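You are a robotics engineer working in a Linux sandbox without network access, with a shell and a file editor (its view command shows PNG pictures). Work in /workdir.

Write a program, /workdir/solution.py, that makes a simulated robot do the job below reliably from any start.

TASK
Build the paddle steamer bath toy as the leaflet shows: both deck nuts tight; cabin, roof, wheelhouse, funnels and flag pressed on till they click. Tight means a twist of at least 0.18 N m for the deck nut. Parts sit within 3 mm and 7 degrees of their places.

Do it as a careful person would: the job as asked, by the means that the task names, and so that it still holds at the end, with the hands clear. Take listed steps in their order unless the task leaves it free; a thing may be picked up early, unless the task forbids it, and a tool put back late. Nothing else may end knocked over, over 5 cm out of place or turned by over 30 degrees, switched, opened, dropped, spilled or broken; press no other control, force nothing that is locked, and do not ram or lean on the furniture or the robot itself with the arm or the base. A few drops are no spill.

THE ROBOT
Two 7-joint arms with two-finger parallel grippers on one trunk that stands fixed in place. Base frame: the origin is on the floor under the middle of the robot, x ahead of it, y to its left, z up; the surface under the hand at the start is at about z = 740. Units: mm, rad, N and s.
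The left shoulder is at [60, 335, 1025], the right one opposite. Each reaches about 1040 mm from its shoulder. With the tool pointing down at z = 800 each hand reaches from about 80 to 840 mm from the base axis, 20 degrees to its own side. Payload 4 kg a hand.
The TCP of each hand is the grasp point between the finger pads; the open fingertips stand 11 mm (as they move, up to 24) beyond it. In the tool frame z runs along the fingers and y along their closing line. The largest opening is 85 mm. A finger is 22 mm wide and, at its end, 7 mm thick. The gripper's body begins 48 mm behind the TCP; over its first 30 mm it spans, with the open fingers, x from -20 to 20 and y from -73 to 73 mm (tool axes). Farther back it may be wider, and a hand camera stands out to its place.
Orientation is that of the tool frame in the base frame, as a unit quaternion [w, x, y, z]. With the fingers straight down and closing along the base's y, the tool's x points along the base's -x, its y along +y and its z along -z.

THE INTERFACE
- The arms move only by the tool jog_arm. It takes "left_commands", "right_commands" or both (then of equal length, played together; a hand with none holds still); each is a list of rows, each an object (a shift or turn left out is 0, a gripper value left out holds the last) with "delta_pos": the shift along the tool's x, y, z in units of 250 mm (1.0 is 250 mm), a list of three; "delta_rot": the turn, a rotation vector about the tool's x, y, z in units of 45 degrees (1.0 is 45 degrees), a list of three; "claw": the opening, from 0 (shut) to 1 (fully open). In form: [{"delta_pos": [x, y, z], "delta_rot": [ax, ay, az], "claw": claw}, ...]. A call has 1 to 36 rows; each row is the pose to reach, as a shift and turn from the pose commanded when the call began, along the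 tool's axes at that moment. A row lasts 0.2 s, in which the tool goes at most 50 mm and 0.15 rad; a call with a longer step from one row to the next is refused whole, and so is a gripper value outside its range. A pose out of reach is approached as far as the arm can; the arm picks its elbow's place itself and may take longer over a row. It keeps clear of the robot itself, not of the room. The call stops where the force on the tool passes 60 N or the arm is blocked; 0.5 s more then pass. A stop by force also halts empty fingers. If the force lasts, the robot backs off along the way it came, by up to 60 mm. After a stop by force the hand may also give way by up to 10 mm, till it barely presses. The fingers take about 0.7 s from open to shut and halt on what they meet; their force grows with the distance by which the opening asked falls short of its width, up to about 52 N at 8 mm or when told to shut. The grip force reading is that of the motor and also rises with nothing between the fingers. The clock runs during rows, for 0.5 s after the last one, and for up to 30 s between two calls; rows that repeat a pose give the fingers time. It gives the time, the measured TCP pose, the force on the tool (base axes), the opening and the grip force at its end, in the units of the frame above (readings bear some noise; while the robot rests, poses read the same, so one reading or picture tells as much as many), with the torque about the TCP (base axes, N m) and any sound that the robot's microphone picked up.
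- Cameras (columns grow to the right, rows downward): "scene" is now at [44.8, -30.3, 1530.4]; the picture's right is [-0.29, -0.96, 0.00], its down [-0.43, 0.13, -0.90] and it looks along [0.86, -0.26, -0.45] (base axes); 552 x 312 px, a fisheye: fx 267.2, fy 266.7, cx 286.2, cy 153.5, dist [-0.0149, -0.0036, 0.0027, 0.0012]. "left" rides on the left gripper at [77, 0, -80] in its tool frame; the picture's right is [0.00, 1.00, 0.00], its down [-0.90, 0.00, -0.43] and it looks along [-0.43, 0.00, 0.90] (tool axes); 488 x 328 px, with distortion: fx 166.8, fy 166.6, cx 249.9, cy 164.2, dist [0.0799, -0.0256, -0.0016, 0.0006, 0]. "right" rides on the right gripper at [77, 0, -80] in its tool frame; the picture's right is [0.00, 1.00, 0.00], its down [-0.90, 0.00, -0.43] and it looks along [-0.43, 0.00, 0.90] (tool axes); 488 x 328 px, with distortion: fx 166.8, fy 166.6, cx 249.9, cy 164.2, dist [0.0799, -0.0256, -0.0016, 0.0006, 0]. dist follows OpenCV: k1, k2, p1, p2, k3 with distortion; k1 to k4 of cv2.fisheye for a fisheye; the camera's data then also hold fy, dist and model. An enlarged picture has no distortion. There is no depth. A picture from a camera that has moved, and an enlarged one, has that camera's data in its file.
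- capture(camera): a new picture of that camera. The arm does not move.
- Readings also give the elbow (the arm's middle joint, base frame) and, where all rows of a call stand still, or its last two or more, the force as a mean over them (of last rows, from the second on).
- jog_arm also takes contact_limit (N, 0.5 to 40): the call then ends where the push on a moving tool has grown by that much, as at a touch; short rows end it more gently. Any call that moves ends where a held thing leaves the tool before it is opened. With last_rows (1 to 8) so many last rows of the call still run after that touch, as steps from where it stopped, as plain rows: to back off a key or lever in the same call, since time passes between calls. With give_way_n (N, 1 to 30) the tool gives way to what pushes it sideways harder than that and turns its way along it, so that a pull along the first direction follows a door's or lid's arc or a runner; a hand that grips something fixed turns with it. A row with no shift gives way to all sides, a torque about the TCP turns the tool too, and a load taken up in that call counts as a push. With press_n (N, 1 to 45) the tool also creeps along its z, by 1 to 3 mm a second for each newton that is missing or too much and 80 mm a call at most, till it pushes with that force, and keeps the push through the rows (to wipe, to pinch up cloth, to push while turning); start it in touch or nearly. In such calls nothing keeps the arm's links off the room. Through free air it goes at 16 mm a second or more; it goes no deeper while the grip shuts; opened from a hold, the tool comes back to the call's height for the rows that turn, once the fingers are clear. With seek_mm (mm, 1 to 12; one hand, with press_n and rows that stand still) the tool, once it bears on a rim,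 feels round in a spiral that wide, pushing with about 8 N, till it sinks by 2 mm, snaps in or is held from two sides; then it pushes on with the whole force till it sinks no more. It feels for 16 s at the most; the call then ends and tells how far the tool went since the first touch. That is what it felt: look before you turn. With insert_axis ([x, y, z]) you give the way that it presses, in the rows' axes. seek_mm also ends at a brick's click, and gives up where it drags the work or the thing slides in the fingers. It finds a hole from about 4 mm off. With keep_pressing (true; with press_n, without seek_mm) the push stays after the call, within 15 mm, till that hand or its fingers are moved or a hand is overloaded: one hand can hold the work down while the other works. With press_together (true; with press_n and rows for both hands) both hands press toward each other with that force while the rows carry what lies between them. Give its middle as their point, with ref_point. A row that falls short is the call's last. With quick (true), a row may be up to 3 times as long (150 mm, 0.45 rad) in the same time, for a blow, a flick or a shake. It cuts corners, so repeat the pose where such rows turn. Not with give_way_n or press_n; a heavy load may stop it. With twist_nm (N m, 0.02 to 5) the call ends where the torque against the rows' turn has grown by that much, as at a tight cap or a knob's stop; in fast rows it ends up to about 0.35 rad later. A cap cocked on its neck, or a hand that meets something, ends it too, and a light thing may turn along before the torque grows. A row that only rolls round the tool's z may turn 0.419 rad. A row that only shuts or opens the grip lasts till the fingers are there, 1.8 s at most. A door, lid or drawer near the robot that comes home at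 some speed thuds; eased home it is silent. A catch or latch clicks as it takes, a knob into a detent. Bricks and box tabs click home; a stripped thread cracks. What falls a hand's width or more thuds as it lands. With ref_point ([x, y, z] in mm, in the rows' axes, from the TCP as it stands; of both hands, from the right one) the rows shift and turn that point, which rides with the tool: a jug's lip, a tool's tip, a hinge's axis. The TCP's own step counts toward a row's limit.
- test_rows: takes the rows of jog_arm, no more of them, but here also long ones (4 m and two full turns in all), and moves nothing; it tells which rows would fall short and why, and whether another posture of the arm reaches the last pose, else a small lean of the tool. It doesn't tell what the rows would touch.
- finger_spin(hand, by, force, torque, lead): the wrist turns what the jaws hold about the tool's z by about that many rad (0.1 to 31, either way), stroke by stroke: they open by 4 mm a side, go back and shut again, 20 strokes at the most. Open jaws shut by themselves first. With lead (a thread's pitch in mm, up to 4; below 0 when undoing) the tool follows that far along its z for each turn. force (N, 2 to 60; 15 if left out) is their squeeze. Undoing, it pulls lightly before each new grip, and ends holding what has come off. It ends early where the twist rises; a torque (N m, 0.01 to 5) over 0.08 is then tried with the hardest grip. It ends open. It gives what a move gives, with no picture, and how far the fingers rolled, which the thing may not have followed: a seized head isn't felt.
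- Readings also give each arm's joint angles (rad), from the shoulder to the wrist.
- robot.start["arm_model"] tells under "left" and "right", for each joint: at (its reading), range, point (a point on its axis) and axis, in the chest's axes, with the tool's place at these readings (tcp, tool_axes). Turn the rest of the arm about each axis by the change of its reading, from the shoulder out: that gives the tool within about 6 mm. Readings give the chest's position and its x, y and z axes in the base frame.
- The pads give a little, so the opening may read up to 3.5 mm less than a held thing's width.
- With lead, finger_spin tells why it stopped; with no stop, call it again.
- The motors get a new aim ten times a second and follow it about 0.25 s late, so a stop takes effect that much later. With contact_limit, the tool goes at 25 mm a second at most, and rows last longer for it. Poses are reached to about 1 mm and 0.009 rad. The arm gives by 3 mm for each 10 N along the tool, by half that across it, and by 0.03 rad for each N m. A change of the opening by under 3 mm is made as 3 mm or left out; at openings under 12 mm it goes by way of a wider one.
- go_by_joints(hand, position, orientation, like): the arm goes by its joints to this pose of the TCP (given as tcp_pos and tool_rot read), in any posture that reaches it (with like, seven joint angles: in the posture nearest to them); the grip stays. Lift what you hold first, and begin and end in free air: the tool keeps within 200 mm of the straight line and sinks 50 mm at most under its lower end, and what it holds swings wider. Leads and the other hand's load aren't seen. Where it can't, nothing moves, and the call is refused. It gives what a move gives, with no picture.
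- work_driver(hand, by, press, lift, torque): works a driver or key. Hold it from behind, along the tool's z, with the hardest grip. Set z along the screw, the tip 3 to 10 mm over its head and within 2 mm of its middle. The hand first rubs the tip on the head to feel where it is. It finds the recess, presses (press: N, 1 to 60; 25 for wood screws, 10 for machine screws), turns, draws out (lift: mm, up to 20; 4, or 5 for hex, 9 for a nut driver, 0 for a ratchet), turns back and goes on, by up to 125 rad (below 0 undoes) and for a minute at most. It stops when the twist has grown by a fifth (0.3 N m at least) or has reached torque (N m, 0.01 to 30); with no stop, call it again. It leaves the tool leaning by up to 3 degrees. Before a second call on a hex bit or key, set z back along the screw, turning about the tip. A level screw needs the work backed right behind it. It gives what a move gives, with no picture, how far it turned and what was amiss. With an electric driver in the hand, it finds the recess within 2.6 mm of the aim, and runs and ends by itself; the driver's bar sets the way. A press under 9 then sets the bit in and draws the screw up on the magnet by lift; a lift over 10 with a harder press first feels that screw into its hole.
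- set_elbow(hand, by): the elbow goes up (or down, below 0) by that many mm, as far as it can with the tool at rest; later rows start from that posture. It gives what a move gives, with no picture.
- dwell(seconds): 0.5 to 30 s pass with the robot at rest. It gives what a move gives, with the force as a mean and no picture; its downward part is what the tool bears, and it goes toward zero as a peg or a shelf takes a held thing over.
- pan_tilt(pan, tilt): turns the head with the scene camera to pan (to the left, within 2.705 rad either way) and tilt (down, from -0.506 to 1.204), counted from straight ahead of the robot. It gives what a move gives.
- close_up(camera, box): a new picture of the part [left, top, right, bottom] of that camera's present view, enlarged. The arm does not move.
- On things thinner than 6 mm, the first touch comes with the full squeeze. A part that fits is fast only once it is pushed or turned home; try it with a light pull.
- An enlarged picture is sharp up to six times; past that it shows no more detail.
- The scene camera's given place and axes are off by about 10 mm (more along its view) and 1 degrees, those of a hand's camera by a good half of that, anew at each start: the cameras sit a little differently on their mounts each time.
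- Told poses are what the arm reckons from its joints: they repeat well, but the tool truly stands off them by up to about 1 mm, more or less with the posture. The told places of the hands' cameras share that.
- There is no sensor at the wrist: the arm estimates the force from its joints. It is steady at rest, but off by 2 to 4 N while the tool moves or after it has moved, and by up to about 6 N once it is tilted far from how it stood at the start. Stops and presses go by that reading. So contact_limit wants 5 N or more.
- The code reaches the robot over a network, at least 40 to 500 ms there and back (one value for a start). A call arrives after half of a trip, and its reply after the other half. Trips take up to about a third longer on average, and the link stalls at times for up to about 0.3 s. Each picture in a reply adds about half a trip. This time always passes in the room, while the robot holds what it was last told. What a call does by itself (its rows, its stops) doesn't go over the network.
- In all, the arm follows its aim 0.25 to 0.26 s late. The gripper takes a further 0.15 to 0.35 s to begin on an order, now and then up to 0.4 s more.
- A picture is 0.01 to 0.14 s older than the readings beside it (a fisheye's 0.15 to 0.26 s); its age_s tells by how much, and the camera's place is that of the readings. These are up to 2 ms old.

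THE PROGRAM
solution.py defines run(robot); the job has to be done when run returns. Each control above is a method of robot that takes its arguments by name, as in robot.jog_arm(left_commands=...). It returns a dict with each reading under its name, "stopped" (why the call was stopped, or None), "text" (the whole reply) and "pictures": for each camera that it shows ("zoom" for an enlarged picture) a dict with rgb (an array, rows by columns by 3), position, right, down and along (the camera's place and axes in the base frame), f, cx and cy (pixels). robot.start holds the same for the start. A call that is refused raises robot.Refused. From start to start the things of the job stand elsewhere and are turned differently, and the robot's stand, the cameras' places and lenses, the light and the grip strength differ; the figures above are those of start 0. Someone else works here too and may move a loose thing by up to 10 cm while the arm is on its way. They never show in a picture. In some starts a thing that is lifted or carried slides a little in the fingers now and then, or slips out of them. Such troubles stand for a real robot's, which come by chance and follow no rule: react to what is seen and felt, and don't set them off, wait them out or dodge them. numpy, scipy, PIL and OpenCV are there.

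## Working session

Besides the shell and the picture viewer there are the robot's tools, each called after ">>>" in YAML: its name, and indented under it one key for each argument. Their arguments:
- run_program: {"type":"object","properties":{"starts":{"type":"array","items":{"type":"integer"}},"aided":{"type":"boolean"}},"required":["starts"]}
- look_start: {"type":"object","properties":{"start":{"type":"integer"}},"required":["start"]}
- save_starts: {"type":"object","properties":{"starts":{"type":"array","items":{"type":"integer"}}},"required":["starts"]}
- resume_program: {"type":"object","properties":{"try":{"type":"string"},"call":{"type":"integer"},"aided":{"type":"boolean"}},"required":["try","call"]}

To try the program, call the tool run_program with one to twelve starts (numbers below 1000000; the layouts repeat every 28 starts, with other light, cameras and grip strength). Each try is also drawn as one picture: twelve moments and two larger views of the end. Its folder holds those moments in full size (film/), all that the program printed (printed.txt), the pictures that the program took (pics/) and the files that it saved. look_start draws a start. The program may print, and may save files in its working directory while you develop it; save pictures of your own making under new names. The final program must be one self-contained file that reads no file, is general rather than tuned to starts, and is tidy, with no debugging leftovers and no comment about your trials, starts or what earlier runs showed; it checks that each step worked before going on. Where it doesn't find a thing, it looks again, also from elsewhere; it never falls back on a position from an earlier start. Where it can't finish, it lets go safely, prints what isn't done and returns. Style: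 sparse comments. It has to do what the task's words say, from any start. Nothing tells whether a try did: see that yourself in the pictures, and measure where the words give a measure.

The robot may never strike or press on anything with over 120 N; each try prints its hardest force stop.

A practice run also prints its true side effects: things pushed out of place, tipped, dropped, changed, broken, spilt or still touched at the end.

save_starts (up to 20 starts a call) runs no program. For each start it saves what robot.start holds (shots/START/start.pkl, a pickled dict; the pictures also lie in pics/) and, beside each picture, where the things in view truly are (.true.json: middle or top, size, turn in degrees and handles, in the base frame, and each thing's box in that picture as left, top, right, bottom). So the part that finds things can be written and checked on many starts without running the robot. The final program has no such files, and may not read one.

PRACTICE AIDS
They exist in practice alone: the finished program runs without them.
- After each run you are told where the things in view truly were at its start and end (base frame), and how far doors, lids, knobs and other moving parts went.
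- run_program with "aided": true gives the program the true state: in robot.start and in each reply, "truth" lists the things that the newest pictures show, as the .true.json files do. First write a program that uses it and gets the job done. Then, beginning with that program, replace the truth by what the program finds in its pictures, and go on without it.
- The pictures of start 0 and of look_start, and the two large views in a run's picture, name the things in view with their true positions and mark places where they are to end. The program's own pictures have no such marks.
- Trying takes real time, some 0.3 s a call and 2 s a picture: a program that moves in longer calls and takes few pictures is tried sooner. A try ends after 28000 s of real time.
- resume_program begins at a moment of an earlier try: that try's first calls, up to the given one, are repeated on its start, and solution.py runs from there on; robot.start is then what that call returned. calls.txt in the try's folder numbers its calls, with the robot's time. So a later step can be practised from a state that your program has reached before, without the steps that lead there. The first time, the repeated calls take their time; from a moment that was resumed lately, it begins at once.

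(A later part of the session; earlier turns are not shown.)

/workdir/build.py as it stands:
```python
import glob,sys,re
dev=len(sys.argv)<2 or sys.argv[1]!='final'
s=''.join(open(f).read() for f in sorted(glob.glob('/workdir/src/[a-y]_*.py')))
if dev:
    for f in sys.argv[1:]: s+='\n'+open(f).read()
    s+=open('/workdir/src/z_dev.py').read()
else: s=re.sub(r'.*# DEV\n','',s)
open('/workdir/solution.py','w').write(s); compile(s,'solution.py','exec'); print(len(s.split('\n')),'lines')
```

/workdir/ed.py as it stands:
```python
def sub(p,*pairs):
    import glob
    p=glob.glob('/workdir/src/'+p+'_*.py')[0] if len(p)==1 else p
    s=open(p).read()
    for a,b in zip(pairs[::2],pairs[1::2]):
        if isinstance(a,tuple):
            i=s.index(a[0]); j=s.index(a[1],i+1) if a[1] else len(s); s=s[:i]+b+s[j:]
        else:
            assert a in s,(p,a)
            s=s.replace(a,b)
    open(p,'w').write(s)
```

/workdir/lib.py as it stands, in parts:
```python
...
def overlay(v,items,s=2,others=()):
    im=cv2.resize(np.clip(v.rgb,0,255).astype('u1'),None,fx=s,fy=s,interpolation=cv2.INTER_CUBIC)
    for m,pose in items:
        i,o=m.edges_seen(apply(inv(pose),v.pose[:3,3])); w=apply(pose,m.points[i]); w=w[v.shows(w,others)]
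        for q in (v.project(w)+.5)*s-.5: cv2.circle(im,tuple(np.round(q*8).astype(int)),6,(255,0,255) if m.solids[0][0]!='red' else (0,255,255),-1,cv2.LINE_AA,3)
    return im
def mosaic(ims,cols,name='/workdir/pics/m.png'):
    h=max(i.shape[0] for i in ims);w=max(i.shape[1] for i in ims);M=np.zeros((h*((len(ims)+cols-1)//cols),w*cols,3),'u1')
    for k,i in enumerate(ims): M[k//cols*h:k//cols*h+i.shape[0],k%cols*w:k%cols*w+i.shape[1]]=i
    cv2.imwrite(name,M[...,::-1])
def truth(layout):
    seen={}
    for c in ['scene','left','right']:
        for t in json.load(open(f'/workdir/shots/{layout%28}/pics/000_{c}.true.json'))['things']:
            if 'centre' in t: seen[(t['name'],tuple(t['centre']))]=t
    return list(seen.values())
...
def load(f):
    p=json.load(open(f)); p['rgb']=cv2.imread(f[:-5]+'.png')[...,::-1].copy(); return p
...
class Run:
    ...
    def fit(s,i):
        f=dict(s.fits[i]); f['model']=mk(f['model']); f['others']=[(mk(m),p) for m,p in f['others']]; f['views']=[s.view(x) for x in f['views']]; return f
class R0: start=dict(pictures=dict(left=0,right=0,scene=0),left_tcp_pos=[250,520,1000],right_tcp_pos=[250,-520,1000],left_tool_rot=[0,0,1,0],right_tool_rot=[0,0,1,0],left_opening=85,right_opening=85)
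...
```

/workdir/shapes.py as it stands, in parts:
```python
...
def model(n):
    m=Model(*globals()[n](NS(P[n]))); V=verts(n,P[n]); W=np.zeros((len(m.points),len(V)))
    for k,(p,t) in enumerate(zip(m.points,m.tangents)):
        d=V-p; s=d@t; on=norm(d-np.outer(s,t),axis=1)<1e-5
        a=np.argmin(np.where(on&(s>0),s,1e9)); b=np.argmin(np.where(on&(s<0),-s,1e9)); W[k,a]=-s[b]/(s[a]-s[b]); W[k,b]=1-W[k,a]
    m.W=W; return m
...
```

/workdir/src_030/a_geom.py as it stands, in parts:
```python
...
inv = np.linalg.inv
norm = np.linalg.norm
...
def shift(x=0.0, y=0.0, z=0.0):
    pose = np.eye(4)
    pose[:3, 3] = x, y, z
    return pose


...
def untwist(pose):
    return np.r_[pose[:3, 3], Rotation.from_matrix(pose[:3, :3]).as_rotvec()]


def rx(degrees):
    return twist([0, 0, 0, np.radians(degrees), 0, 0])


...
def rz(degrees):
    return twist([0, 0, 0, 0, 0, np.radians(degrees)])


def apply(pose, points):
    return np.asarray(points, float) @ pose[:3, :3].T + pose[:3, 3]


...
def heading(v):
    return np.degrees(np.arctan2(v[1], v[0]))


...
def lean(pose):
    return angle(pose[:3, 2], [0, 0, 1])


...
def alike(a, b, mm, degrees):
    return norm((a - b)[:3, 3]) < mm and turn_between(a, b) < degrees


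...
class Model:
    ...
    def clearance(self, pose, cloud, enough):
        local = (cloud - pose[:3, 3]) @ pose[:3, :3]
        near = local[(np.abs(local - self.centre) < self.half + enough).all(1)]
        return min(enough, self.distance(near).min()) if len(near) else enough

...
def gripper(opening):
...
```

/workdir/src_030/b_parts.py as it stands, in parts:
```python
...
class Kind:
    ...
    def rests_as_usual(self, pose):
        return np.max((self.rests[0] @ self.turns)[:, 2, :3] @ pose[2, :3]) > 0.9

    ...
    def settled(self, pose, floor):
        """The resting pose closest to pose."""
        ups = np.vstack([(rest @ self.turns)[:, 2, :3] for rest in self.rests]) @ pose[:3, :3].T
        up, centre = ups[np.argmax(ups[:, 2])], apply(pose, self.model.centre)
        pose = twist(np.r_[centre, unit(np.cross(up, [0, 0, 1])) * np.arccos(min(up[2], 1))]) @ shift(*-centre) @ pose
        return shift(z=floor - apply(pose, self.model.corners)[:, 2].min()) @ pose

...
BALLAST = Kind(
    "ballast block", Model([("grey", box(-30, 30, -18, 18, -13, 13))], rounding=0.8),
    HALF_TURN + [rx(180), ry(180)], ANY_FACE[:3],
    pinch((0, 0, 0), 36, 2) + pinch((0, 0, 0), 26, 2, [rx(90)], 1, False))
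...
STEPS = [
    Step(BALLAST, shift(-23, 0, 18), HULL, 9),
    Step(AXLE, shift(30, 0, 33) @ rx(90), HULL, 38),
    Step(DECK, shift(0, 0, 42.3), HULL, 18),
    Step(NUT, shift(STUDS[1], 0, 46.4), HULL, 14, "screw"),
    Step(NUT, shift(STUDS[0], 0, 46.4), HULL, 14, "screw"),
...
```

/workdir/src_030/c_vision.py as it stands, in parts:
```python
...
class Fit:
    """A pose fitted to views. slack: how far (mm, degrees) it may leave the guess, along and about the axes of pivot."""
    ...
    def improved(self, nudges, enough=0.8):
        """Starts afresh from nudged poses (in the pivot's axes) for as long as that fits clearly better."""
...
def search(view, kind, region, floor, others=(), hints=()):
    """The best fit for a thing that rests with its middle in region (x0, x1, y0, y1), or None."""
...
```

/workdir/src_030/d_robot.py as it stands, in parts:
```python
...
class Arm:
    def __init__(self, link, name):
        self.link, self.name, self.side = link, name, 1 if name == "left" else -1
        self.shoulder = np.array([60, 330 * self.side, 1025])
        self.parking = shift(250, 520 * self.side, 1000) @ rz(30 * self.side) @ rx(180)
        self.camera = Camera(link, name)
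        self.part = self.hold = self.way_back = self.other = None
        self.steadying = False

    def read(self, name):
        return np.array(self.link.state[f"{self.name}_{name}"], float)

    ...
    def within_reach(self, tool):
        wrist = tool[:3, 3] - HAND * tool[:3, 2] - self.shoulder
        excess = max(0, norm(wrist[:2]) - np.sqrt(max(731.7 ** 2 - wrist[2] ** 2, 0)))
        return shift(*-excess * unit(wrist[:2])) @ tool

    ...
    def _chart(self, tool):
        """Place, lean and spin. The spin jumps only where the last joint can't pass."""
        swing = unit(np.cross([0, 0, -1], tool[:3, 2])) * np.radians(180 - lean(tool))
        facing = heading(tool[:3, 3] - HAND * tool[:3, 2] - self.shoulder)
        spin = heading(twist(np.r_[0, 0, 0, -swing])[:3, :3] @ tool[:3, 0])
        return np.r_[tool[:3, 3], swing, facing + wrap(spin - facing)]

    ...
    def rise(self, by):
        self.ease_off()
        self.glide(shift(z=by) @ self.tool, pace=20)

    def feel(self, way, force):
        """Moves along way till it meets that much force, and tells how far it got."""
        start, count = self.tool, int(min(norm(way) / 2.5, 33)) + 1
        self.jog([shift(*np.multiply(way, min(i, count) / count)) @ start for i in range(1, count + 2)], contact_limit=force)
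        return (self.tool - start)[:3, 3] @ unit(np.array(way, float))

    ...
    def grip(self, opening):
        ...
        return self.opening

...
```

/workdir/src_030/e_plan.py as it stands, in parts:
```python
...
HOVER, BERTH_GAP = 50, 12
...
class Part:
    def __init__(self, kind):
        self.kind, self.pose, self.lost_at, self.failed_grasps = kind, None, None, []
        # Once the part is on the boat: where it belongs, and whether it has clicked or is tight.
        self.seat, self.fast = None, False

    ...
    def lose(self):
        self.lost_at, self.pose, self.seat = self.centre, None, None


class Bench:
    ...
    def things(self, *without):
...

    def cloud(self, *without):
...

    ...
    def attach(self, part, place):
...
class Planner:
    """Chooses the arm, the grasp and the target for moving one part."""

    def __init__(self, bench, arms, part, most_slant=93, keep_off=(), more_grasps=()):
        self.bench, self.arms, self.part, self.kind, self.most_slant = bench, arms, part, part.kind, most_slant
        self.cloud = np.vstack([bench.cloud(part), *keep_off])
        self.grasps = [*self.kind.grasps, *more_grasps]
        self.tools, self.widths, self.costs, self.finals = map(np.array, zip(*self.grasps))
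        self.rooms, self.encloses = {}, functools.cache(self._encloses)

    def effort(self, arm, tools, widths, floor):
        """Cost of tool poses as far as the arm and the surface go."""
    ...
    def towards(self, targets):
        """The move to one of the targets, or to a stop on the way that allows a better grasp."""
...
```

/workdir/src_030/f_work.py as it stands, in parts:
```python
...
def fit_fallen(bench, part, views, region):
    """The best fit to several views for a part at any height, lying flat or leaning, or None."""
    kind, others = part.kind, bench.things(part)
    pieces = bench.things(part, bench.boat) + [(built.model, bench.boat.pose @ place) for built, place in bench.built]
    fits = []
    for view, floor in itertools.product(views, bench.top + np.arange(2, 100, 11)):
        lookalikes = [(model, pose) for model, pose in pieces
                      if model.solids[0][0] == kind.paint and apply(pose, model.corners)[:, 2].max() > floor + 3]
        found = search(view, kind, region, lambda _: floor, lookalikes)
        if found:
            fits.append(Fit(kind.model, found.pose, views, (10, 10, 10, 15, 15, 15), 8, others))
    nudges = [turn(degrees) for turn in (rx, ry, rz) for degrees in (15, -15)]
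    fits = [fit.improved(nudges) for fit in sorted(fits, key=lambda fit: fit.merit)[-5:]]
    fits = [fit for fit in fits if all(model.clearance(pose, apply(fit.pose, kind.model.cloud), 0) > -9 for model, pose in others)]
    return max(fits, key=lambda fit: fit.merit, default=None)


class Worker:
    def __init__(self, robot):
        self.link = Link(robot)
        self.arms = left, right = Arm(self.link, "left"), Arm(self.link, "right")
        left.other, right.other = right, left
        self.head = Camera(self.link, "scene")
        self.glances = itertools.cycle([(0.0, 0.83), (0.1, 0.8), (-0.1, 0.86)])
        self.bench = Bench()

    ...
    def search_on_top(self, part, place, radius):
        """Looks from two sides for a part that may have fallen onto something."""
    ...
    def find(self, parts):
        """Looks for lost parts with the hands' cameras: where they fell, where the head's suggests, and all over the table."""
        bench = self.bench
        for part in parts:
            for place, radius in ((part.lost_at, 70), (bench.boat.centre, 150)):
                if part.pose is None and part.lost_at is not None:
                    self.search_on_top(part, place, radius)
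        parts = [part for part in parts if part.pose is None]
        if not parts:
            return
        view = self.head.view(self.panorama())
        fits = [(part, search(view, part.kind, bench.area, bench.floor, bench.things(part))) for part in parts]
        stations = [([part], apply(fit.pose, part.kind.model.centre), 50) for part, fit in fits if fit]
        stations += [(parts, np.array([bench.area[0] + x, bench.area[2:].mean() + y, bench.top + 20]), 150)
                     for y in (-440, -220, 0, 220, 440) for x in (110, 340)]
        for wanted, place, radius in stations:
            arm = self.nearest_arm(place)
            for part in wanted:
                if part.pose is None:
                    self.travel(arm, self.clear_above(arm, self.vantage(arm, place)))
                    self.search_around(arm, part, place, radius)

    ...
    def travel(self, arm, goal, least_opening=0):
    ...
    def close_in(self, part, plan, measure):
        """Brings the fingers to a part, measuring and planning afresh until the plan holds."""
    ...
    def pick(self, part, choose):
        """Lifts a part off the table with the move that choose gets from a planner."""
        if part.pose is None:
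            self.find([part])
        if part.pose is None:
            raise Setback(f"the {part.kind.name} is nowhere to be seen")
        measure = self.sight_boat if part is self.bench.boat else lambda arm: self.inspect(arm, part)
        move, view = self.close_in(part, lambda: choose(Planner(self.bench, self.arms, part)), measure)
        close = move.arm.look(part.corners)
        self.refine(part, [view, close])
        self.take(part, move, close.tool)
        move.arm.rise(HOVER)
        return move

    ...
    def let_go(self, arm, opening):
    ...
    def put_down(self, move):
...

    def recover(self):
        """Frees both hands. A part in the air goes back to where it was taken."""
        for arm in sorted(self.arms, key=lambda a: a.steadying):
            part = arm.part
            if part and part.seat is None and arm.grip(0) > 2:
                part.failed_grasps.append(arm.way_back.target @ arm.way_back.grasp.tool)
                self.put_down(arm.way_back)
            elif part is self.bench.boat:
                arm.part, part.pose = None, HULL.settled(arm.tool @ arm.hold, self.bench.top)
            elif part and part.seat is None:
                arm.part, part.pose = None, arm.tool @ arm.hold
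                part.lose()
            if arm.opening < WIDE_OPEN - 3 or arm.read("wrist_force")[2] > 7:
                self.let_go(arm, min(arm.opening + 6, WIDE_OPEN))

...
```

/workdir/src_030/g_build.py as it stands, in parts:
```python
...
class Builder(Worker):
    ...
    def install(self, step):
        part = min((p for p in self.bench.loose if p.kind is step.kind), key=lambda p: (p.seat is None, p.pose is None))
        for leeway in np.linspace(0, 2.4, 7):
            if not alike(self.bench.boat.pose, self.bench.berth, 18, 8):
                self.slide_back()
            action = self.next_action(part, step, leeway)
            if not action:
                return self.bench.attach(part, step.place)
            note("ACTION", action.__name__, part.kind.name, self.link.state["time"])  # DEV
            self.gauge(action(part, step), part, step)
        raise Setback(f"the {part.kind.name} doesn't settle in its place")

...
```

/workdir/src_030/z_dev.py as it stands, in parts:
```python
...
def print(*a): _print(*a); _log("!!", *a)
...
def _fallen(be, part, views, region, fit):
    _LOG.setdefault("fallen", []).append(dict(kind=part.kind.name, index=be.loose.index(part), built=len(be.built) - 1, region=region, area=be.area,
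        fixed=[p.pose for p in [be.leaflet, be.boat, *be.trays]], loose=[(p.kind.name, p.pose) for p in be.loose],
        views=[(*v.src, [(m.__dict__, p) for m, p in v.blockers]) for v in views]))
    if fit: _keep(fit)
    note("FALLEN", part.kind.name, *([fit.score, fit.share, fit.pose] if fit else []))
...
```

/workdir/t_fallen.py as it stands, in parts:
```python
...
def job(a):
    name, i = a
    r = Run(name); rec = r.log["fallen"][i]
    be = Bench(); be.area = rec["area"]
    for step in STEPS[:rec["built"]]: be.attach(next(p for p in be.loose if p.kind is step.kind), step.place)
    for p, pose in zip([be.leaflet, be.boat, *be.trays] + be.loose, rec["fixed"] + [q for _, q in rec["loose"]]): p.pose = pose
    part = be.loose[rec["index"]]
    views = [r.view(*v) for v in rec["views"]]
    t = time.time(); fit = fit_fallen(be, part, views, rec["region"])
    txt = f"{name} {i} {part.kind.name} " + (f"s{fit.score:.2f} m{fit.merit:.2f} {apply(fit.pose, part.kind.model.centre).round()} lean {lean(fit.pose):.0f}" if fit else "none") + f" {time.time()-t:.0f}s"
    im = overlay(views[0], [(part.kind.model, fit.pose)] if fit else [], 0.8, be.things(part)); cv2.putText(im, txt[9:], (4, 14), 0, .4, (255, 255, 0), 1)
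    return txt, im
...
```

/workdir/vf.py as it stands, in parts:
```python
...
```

```bash
cd /workdir && sed -i 's/rec = r.log\["fallen"\]\[i\]/rec = pickle.load(open(r.run + "\/log.pkl", "rb"))["fallen"][i]/; s/r.view(\*v)/r.view(v)/' t_fallen.py && python3 - <<'EOF'
from ed import sub
sub('f', "for degrees in (15, -15)]\n", "for degrees in (15, -15, 35, -35)]\n")
EOF
J=2 timeout 560 python3 t_fallen.py 030_
```

```text
030_start140 0 ballast block s0.68 m0.67 [619.  50. 770.] lean 96 10s
030_start140 1 ballast block s0.66 m0.65 [623.  56. 772.] lean 96 10s
030_start140 2 ballast block s0.65 m0.65 [623.  56. 770.] lean 95 11s
030_start141 0 deck none 0s
030_start141 1 cabin none 0s
030_start141 2 funnel none 0s
030_start141 3 funnel none 0s
030_start141 4 lookout basket none 0s
030_start141 5 lookout basket s0.44 m0.44 [753. 132. 744.] lean 105 7s
030_start146 0 paddle wheel axle s0.77 m0.72 [595.  51. 773.] lean 90 18s
030_start146 1 deck s0.76 m0.76 [655. 395. 754.] lean 0 17s
030_start146 2 deck nut s0.81 m0.81 [635. 111. 801.] lean 90 5s
030_start146 3 wheelhouse s0.35 m0.35 [625.  24. 845.] lean 41 6s
030_start146 4 wheelhouse s0.36 m0.36 [542.  78. 829.] lean 92 8s
030_start148 0 paddle wheel axle s0.12 m0.10 [703. -41. 775.] lean 91 5s
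030_start148 1 deck nut none 0s
030_start148 2 wheelhouse s0.52 m0.52 [703.   4. 846.] lean 94 6s
030_start148 3 mast s0.71 m0.51 [699. 157. 745.] lean 104 18s
030_start148 4 rudder s0.42 m0.35 [ 654. -186.  854.] lean 27 1s
030_start149 0 ballast block s0.75 m0.75 [598.  -8. 764.] lean 7 9s
030_start149 1 deck nut s0.89 m0.89 [ 648. -133.  796.] lean 1 5s
030_start149 2 cabin roof s0.83 m0.83 [601. -63. 831.] lean 4 12s
030_start149 3 funnel none 0s
030_start149 4 funnel s0.21 m0.21 [ 606. -173.  865.] lean 66 6s
030_start157 0 deck none 0s
030_start157 1 cabin s0.66 m0.48 [557. -58. 795.] lean 177 7s
030_start157 2 funnel none 0s
030_start157 3 funnel none 0s
030_start157 4 lookout basket none 0s
030_start162 0 deck s0.97 m0.92 [664. 115. 804.] lean 5 18s
030_start162 1 cabin s0.85 m0.85 [657. 109. 816.] lean 13 15s
030_start162 2 funnel none 0s
030_start162 3 funnel none 1s
030_start162 4 funnel none 0s
030_start162 5 funnel none 1s
030_start162 6 funnel none 0s
030_start162 7 funnel none 1s
030_start162 8 funnel none 0s
030_start162 9 funnel none 1s
030_start199 0 deck s0.66 m0.65 [586. 132. 809.] lean 1 19s
030_start199 1 cabin s0.69 m0.69 [572. 117. 805.] lean 166 22s
```

View /workdir/pics/m.png

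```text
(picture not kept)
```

```bash
cd /workdir && python3 - <<'EOF'
from ed import sub
sub('e', "self.kind, self.pose, self.lost_at, self.failed_grasps", "self.kind, self.pose, self.last_pose, self.failed_grasps",
 "self.lost_at, self.pose, self.seat = self.centre, None, None", "self.last_pose, self.pose, self.seat = self.pose, None, None")
sub('f', ("    fits = []\n    for view, floor in", "class Worker"), '''    floors = bench.top + np.arange(2, 100, 11)
    found = []
    for view, floor in itertools.product(views, floors):
        lookalikes = [(model, pose) for model, pose in pieces
                      if model.solids[0][0] == kind.paint and apply(pose, model.corners)[:, 2].max() > floor + 3]
        found.append(search(view, kind, region, lambda _: floor, lookalikes))
    nudges = [turn(degrees) for turn in (rx, ry, rz) for degrees in (18, -18)]
    fits = []
    for guesses in ([fit.pose for fit in found if fit], [kind.settled(part.last_pose, floor) for floor in floors]):
        rough = [Fit(kind.model, guess, views, (10, 10, 10, 15, 15, 15), 8, others) for guess in guesses]
        fits += [fit.improved(nudges) for fit in sorted(rough, key=lambda fit: fit.merit)[-5:]]
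    fits = [fit for fit in fits if all(model.clearance(pose, apply(fit.pose, kind.model.cloud), 0) > -9 for model, pose in others)]
    return max(fits, key=lambda fit: fit.merit + 0.05 * kind.rests_as_usual(fit.pose), default=None)


''',
("        for part in parts:\n            for place, radius in ((part.lost_at", "        parts = [part for part in parts if part.pose is None]"),
'''        for part in parts:
            if part.last_pose is not None:
                self.search_on_top(part, apply(part.last_pose, part.kind.model.centre), 70)
                if part.pose is None:
                    self.search_on_top(part, bench.boat.centre, 150)
''')
sub('z', 'region=region, area=be.area,', 'region=region, area=be.area, last=part.last_pose,')
sub('t_fallen.py', '    views = [r.view', '''    seat = be.boat.pose @ STEPS[rec["built"]].place
    part.last_pose = rec.get("last", shift(*(rec["region"].reshape(2, 2).mean(1) - apply(seat, part.kind.model.centre)[:2])) @ seat)
    views = [r.view''', 'lean {lean(fit.pose):.0f}"', 'lean {lean(fit.pose):.0f} c{fit.contrast:.2f}"')
EOF
J=2 timeout 570 python3 t_fallen.py 030_start140 030_start146 030_start149 030_start162 030_start199; grep FALLEN runs/030_start1{99,41,48,57}/log.txt
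```

```text
030_start140 0 ballast block s0.68 m0.67 [619.  50. 770.] lean 96 c0.69 12s
030_start140 1 ballast block s0.66 m0.65 [623.  56. 772.] lean 96 c0.72 12s
030_start140 2 ballast block s0.66 m0.66 [616.  55. 793.] lean 100 c0.61 11s
030_start146 0 paddle wheel axle s0.77 m0.72 [595.  51. 773.] lean 90 c0.83 20s
030_start146 1 deck s0.76 m0.76 [655. 395. 754.] lean 0 c0.28 20s
030_start146 2 deck nut s0.81 m0.81 [635. 111. 801.] lean 90 c0.64 7s
030_start146 3 wheelhouse s0.36 m0.36 [629.  19. 825.] lean 18 c0.14 8s
030_start146 4 wheelhouse s0.39 m0.39 [550.  89. 825.] lean 87 c0.10 9s
030_start149 0 ballast block s0.75 m0.75 [598.  -8. 764.] lean 8 c0.71 11s
030_start149 1 deck nut s0.89 m0.89 [ 648. -133.  796.] lean 1 c0.94 8s
030_start149 2 cabin roof s0.83 m0.83 [601. -63. 831.] lean 4 c0.68 14s
030_start149 3 funnel none 1s
030_start149 4 funnel s0.86 m0.67 [600. -52. 851.] lean 0 c0.72 6s
030_start162 0 deck s0.97 m0.92 [664. 115. 804.] lean 5 c0.67 23s
030_start162 1 cabin s0.85 m0.85 [657. 109. 816.] lean 13 c0.47 19s
030_start162 2 funnel s0.74 m0.58 [664.  99. 851.] lean 0 c0.55 2s
030_start162 3 funnel s0.71 m0.56 [663.  99. 851.] lean 1 c0.47 3s
030_start162 4 funnel s0.70 m0.55 [664.  99. 852.] lean 0 c0.54 2s
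030_start162 5 funnel s0.74 m0.58 [664.  99. 851.] lean 1 c0.54 3s
030_start162 6 funnel s0.73 m0.57 [664.  99. 852.] lean 0 c0.56 3s
030_start162 7 funnel s0.77 m0.61 [664.  99. 851.] lean 1 c0.61 3s
030_start162 8 funnel s0.63 m0.49 [664.  99. 852.] lean 0 c0.51 2s
030_start162 9 funnel s0.79 m0.63 [664.  99. 851.] lean 1 c0.65 3s
030_start199 0 deck s0.66 m0.65 [586. 132. 809.] lean 1 c0.22 23s
030_start199 1 cabin s0.69 m0.69 [572. 117. 805.] lean 166 c0.53 28s
runs/030_start199/log.txt:#122 FALLEN deck 0.66 0.97 <585.9 131.6 799.1 h -104.5 0.7 42.5>
runs/030_start199/log.txt:#267 FALLEN cabin 0.69 1.00 <567.9 118.9 822.2 h -107.3 165.6 -27.1>
runs/030_start141/log.txt:#151 FALLEN deck 0.94 1.00 <598.1 90.4 800.1 h -89.4 0.5 106.5>
runs/030_start141/log.txt:#264 FALLEN cabin 0.68 1.00 <604.7 75.9 793.4 h 89.0 11.8 3.4>
runs/030_start141/log.txt:#393 FALLEN funnel
runs/030_start141/log.txt:#396 FALLEN funnel 0.18 1.00 <574.7 -48.3 818.2 h 99.8 92.9 -1.2>
runs/030_start141/log.txt:#468 FALLEN lookout basket
runs/030_start141/log.txt:#483 FALLEN lookout basket 0.85 1.00 <746.7 132.8 754.1 h -171.8 154.6 18.0>
runs/030_start148/log.txt:#94 FALLEN paddle wheel axle 0.76 0.99 <627.0 2.4 791.1 h 7.6 69.4 3.2>
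runs/030_start148/log.txt:#221 FALLEN deck nut 0.88 1.00 <655.2 94.8 794.8 h 20.7 29.5 -36.6>
runs/030_start148/log.txt:#347 FALLEN wheelhouse 0.62 1.00 <648.7 46.1 830.1 h 85.6 1.7 -111.0>
runs/030_start148/log.txt:#486 FALLEN mast 0.80 1.00 <657.0 142.2 798.7 h 32.0 19.9 -129.6>
runs/030_start148/log.txt:#614 FALLEN rudder 0.94 1.00 <585.8 -165.8 748.9 h 149.3 91.3 -120.4>
runs/030_start157/log.txt:#156 FALLEN deck 0.93 0.96 <560.9 -55.4 798.8 h -90.2 22.5 178.7>
runs/030_start157/log.txt:#330 FALLEN cabin 0.63 1.00 <564.4 -54.4 793.8 h 88.1 6.0 102.2>
runs/030_start157/log.txt:#472 FALLEN funnel
runs/030_start157/log.txt:#480 FALLEN funnel 0.70 0.40 <671.6 -193.4 832.2 h -6.0 115.2 -161.7>
runs/030_start157/log.txt:#586 FALLEN lookout basket 0.87 1.00 <516.7 133.1 740.1 r -0.1 3.5 10.0>
```

```bash
cd /workdir && cat > t4.py <<'EOF'
from lib import *
r = Run("030_start140"); rec = pickle.load(open(r.run + "/log.pkl", "rb"))["fallen"][0]
be = Bench(); be.area = rec["area"]
for p, pose in zip([be.leaflet, be.boat, *be.trays] + be.loose, rec["fixed"] + [q for _, q in rec["loose"]]): p.pose = pose
part = be.loose[rec["index"]]; views = [r.view(v) for v in rec["views"]]
seat = be.boat.pose @ STEPS[0].place
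fits = [Fit(BALLAST.model, seat @ shift(0, y, 5) @ rx(a), views, (3, 3, 3, 5, 5, 5), 4, be.things(part)) for y in (-5, 0, 5) for a in (-35, -25, -15, 15, 25, 35)]
fits.sort(key=lambda f: -f.merit)
for f in fits[:6]: print(round(f.score, 2), round(f.share, 2), untwist(inv(seat) @ f.pose) * [1, 1, 1, 57, 57, 57], round(f.evidence))
mosaic([overlay(v, [(BALLAST.model, fits[0].pose)], 3, be.things(part))[200:750, 450:1000] for v in views], 2)
EOF
python3 t4.py
```

```text
0.52 0.97 [  0.7   -3.94   5.88 -23.01  -2.03  -0.57] 85
0.49 0.97 [  0.74  -3.94   5.82 -22.95  -2.69  -0.96] 77
0.49 0.96 [  0.81  -3.89   5.87 -22.66  -3.61  -1.32] 76
0.48 0.96 [  0.83  -4.04   6.18 -17.21  -4.02  -1.17] 71
0.48 0.97 [  0.83  -4.08   6.29 -17.23  -4.39  -1.29] 71
0.45 0.96 [  0.79  -3.92   5.91 -22.44  -3.46  -1.31] 57
```

View /workdir/pics/m.png

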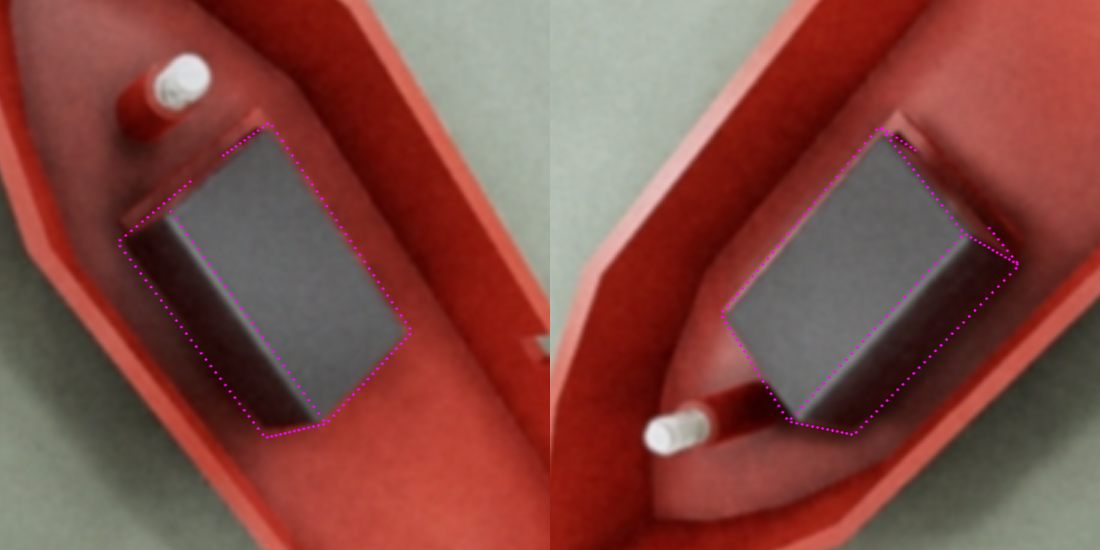

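```bash
cd /workdir && cp src_030/*.py src/ && sed -i '/last_pose/d' t_fallen.py && cat > t4.py <<'EOF'
from lib import *
r = Run("030_start146"); rec = pickle.load(open(r.run + "/log.pkl", "rb"))["fallen"][-1]
w = Builder(R0); be = w.bench; be.area = rec["area"]
for step in STEPS[:rec["built"]]: be.attach(next(p for p in be.loose if p.kind is step.kind), step.place)
for p, pose in zip([be.leaflet, be.boat, *be.trays] + be.loose, rec["fixed"] + [q for _, q in rec["loose"]]): p.pose = pose
part = be.loose[rec["index"]]
print(be.leaflet.pose[:3, 3], be.boat.pose[:3, 3], be.area)
for x in (827.6, 810, 790, 770):
    part.pose = shift(x, 155.3, 740.1) @ rz(97.1)
    pl = Planner(be, w.arms, part); t = time.time()
    m = pl.towards([(be.boat.pose @ STEPS[7].place, 0)])
    print(x, m and (m.cost, m.arm.name, m.final, m.arm._chart(part.pose @ m.grasp.tool)), time.time() - t)
    picks = part.pose @ pl.tools; c = pl.effort(w.arms[0], picks, pl.widths, 740)
    if not m:
        for g in np.argsort(c)[:12]:
            print("  ", c[g].round(1), pl.widths[g], w.arms[0]._chart(picks[g]), [round(gripper(pl.widths[g] + 1).clearance(picks[g], apply(p.pose, p.kind.obstacle.cloud), 30)) for p in (be.leaflet, be.boat)])
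EOF
python3 t4.py
```

```text
[878.81 -37.4  741.58] [610.62  76.19 740.42] [ 500. 1080. -578.  612.]
827.6 None 0.9179723262786865
   0.4 36 [821.93 156.09 768.81  -0.05  -0.35  -0.    -7.9 ] [-3, 30]
   0.4 28 [821.68 154.56 769.48   0.04  -0.35   0.     7.1 ] [-3, 30]
   0.4 36 [822.3  153.15 768.81   0.13  -0.32   0.    22.1 ] [-3, 30]
   0.7 39 [824.52 162.89 767.28  -0.49  -0.2   -0.   -67.9 ] [-6, 30]
   0.7 28 [818.95 154.22 768.2    0.06  -0.52   0.     7.1 ] [-3, 30]
   0.7 36 [819.85 152.15 767.58   0.2   -0.49   0.    22.1 ] [-3, 30]
   0.8 36 [819.32 156.45 767.58  -0.07  -0.52  -0.    -7.9 ] [-3, 30]
   0.9 39 [823.64 165.05 765.65  -0.65  -0.26  -0.   -67.9 ] [-5, 30]
   1.0 36 [ 822.3   153.15  768.81    0.13   -0.32    0.   -157.9 ] [-3, 19]
   1.0 36 [817.64 151.26 765.91   0.26  -0.65   0.    22.1 ] [-3, 19]
   1.0 28 [ 821.68  154.56  769.48    0.04   -0.35    0.   -172.9 ] [-3, 18]
   1.1 39 [822.88 166.92 763.63  -0.81  -0.33  -0.   -67.9 ] [-6, 30]
810 (np.float64(2.2388434862081095), 'left', True, array([807.  , 154.93, 770.27,   0.02,  -0.17,   0.  ,   7.1 ])) 0.2497234344482422
790 (np.float64(1.5517891228517284), 'left', True, array([789.28, 161.11, 769.18,  -0.35,  -0.04,  -0.  , -82.9 ])) 0.23322439193725586
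770 (np.float64(0.7449230443682618), 'left', True, array([769.63, 158.25, 769.96,  -0.17,  -0.02,  -0.  , -82.9 ])) 0.10532593727111816
```

```bash
cd /workdir && python3 - <<'EOF'
from ed import sub
sub('d', "shift(250, 520 * self.side, 1000)", "shift(290, 590 * self.side, 960)")
sub('e', "most_slant=93, keep_off=(), more_grasps=()):", "most_slant=93, keep_off=(), more_grasps=(), may_brush=False):",
 "        self.cloud = np.vstack([bench.cloud(part), *keep_off])\n",
 "        self.cloud = np.vstack([bench.cloud(part), *keep_off])\n        if may_brush:\n            self.cloud = self.cloud[self.cloud[:, 2] > bench.top + 14]\n",
 '''    """Chooses the arm, the grasp and the target for moving one part."""''',
 '''    """Chooses the arm, the grasp and the target for moving one part. may_brush: the fingertips may touch low things."""''')
sub('f', ("        move, view = self.close_in(part, lambda: choose(Planner", "        close = move.arm"),
'''        move, view = self.close_in(part, lambda: choose(planner()) or choose(planner(may_brush=True)), measure)
''',
"        measure = self.sight_boat if part", "        planner = functools.partial(Planner, self.bench, self.arms, part)\n        measure = self.sight_boat if part",
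("    def recover(self):", "            elif part is self.bench.boat:"),
'''    def put_back(self, arm):
        """Returns the held part to where it was taken, feeling its way down from high above."""
        move = arm.way_back
        over = shift(z=HOVER) @ move.target @ move.grasp.tool
        arm.part.failed_grasps.append(over)
        arm.rise(HOVER)
        self.travel(arm, arm.within_reach(shift(z=90) @ over))
        arm.feel((over - arm.tool)[:3, 3], 10)
        if arm.read("wrist_force")[2] > 7:
            self.let_go(arm, move.release)
        else:
            self.put_down(move)

    def recover(self):
        """Frees both hands."""
        for arm in sorted(self.arms, key=lambda a: a.steadying):
            part = arm.part
            if part and part.seat is None and arm.grip(0) > 2:
                self.put_back(arm)
''')
sub('g', "key=lambda p: (p.seat is None, p.pose is None))", "\n                   key=lambda p: (p.seat is None, p.lost_at is None, p.pose is None))", "step.kind), \n", "step.kind),\n")
sub('t4.py', "pl = Planner(be, w.arms, part);", "pl = Planner(be, w.arms, part, may_brush=True);")
EOF
python3 t4.py; grep -h "TOUCH" runs/029_start*/log.txt | awk '{print $4, $11}' | sort | uniq -c | sort -k2,2 -k3,3n | awk '{printf "%s:%s(%s) ", $2,$3,$1}'
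```

```text
[878.81 -37.4  741.58] [610.62  76.19 740.42] [ 500. 1080. -578.  612.]
827.6 None 0.9391498565673828
   0.4 36 [821.93 156.09 768.81  -0.05  -0.35  -0.    -7.9 ] [-3, 30]
   0.4 28 [821.68 154.56 769.48   0.04  -0.35   0.     7.1 ] [-3, 30]
   0.4 36 [822.3  153.15 768.81   0.13  -0.32   0.    22.1 ] [-3, 30]
   0.7 39 [824.52 162.89 767.28  -0.49  -0.2   -0.   -67.9 ] [-6, 30]
   0.7 28 [818.95 154.22 768.2    0.06  -0.52   0.     7.1 ] [-3, 30]
   0.7 36 [819.85 152.15 767.58   0.2   -0.49   0.    22.1 ] [-3, 30]
   0.8 36 [819.32 156.45 767.58  -0.07  -0.52  -0.    -7.9 ] [-3, 30]
   0.9 39 [823.64 165.05 765.65  -0.65  -0.26  -0.   -67.9 ] [-5, 30]
   1.0 36 [ 822.3   153.15  768.81    0.13   -0.32    0.   -157.9 ] [-3, 19]
   1.0 36 [817.64 151.26 765.91   0.26  -0.65   0.    22.1 ] [-3, 19]
   1.0 28 [ 821.68  154.56  769.48    0.04   -0.35    0.   -172.9 ] [-3, 18]
   1.1 39 [822.88 166.92 763.63  -0.81  -0.33  -0.   -67.9 ] [-6, 30]
810 (np.float64(2.2388434862081095), 'left', True, array([807.  , 154.93, 770.27,   0.02,  -0.17,   0.  ,   7.1 ])) 0.22410011291503906
790 (np.float64(1.5517891228517284), 'left', True, array([789.28, 161.11, 769.18,  -0.35,  -0.04,  -0.  , -82.9 ])) 0.19492626190185547
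770 (np.float64(0.7449230443682618), 'left', True, array([769.63, 158.25, 769.96,  -0.17,  -0.02,  -0.  , -82.9 ])) 0.0709993839263916
contact=12:-4(1) contact=12:-1(1) contact=12:-0(2) contact=12:0(2) contact=12:1(1) contact=12:2(4) contact=12:3(1) contact=12:4(1) contact=6:-2(1) contact=6:-1(1) contact=6:-0(2) contact=6:0(8) contact=6:1(18) contact=6:2(19) contact=6:3(2) contact=7:1(4) contact=7:2(4) contact=7:3(1) contact=8:-3(1) contact=8:-2(1) contact=8:-1(3) contact=8:-0(1) contact=8:0(2) contact=8:1(13) contact=8:2(8) contact=8:3(1) contact=8:4(1) 
```

```bash
cd /workdir && cat > t5.py <<'EOF'
from lib import *
for d in sorted(glob.glob("runs/0[23][045890]_*/log.pkl")):
    st = pickle.load(open(d, "rb")).get("states")
    if not st: continue
    n = int(d.split("start")[1].split("/")[0]); p = st[0]["fixed"][0]
    t = [t for t in truth(n) if "leaflet" in t["name"]]
    if t:
        q = shift(*t[0]["centre"][:2], 740) @ rz(t[0]["yaw"] + 90) @ shift(-95); e = inv(q) @ p
        print(n, e[:2, 3].round().astype(int), round(heading(e[:3, 0])), end=" | ")
EOF
python3 t5.py; S=1.0 python3 vf.py 030_start146 382 383
```

```text
(no output)
```

View /workdir/pics/m.png

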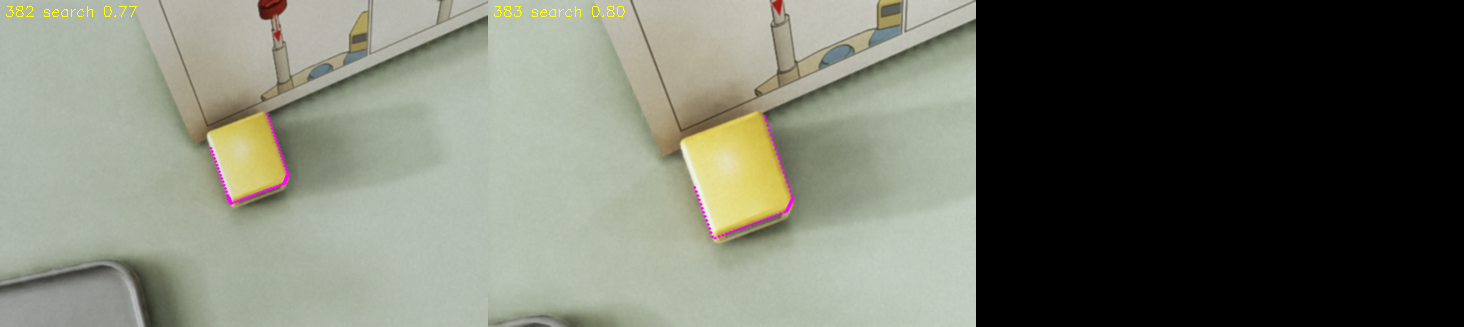

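```bash
cd /workdir && python3 - <<'EOF'
from ed import sub
sub('e', "self.cloud[self.cloud[:, 2] > bench.top + 14]", "self.cloud[norm(self.cloud - part.centre, axis=1) > 40]",
 "the fingertips may touch low things.", "the fingertips may touch what lies against it.")
sub('f', ("        arm.feel((over - arm.tool)[:3, 3], 10)", "    def recover"),
'''        for force in (8, 12):
            arm.feel((over - arm.tool)[:3, 3], force)
            if alike(arm.tool, over, 10, 5):
                return self.put_down(move)
        return self.let_go(arm, move.release)

''')
EOF
python3 t4.py; python3 build.py
```

```text
[878.81 -37.4  741.58] [610.62  76.19 740.42] [ 500. 1080. -578.  612.]
827.6 (np.float64(3.096239057378345), 'left', True, array([821.68, 154.56, 769.48,   0.04,  -0.35,   0.  ,   7.1 ])) 0.4487283229827881
810 (np.float64(2.2388434862081095), 'left', True, array([807.  , 154.93, 770.27,   0.02,  -0.17,   0.  ,   7.1 ])) 0.2627756595611572
790 (np.float64(1.5517891228517284), 'left', True, array([789.28, 161.11, 769.18,  -0.35,  -0.04,  -0.  , -82.9 ])) 0.2003767490386963
770 (np.float64(0.7449230443682618), 'left', True, array([769.63, 158.25, 769.96,  -0.17,  -0.02,  -0.  , -82.9 ])) 0.10552716255187988
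2037 lines
```

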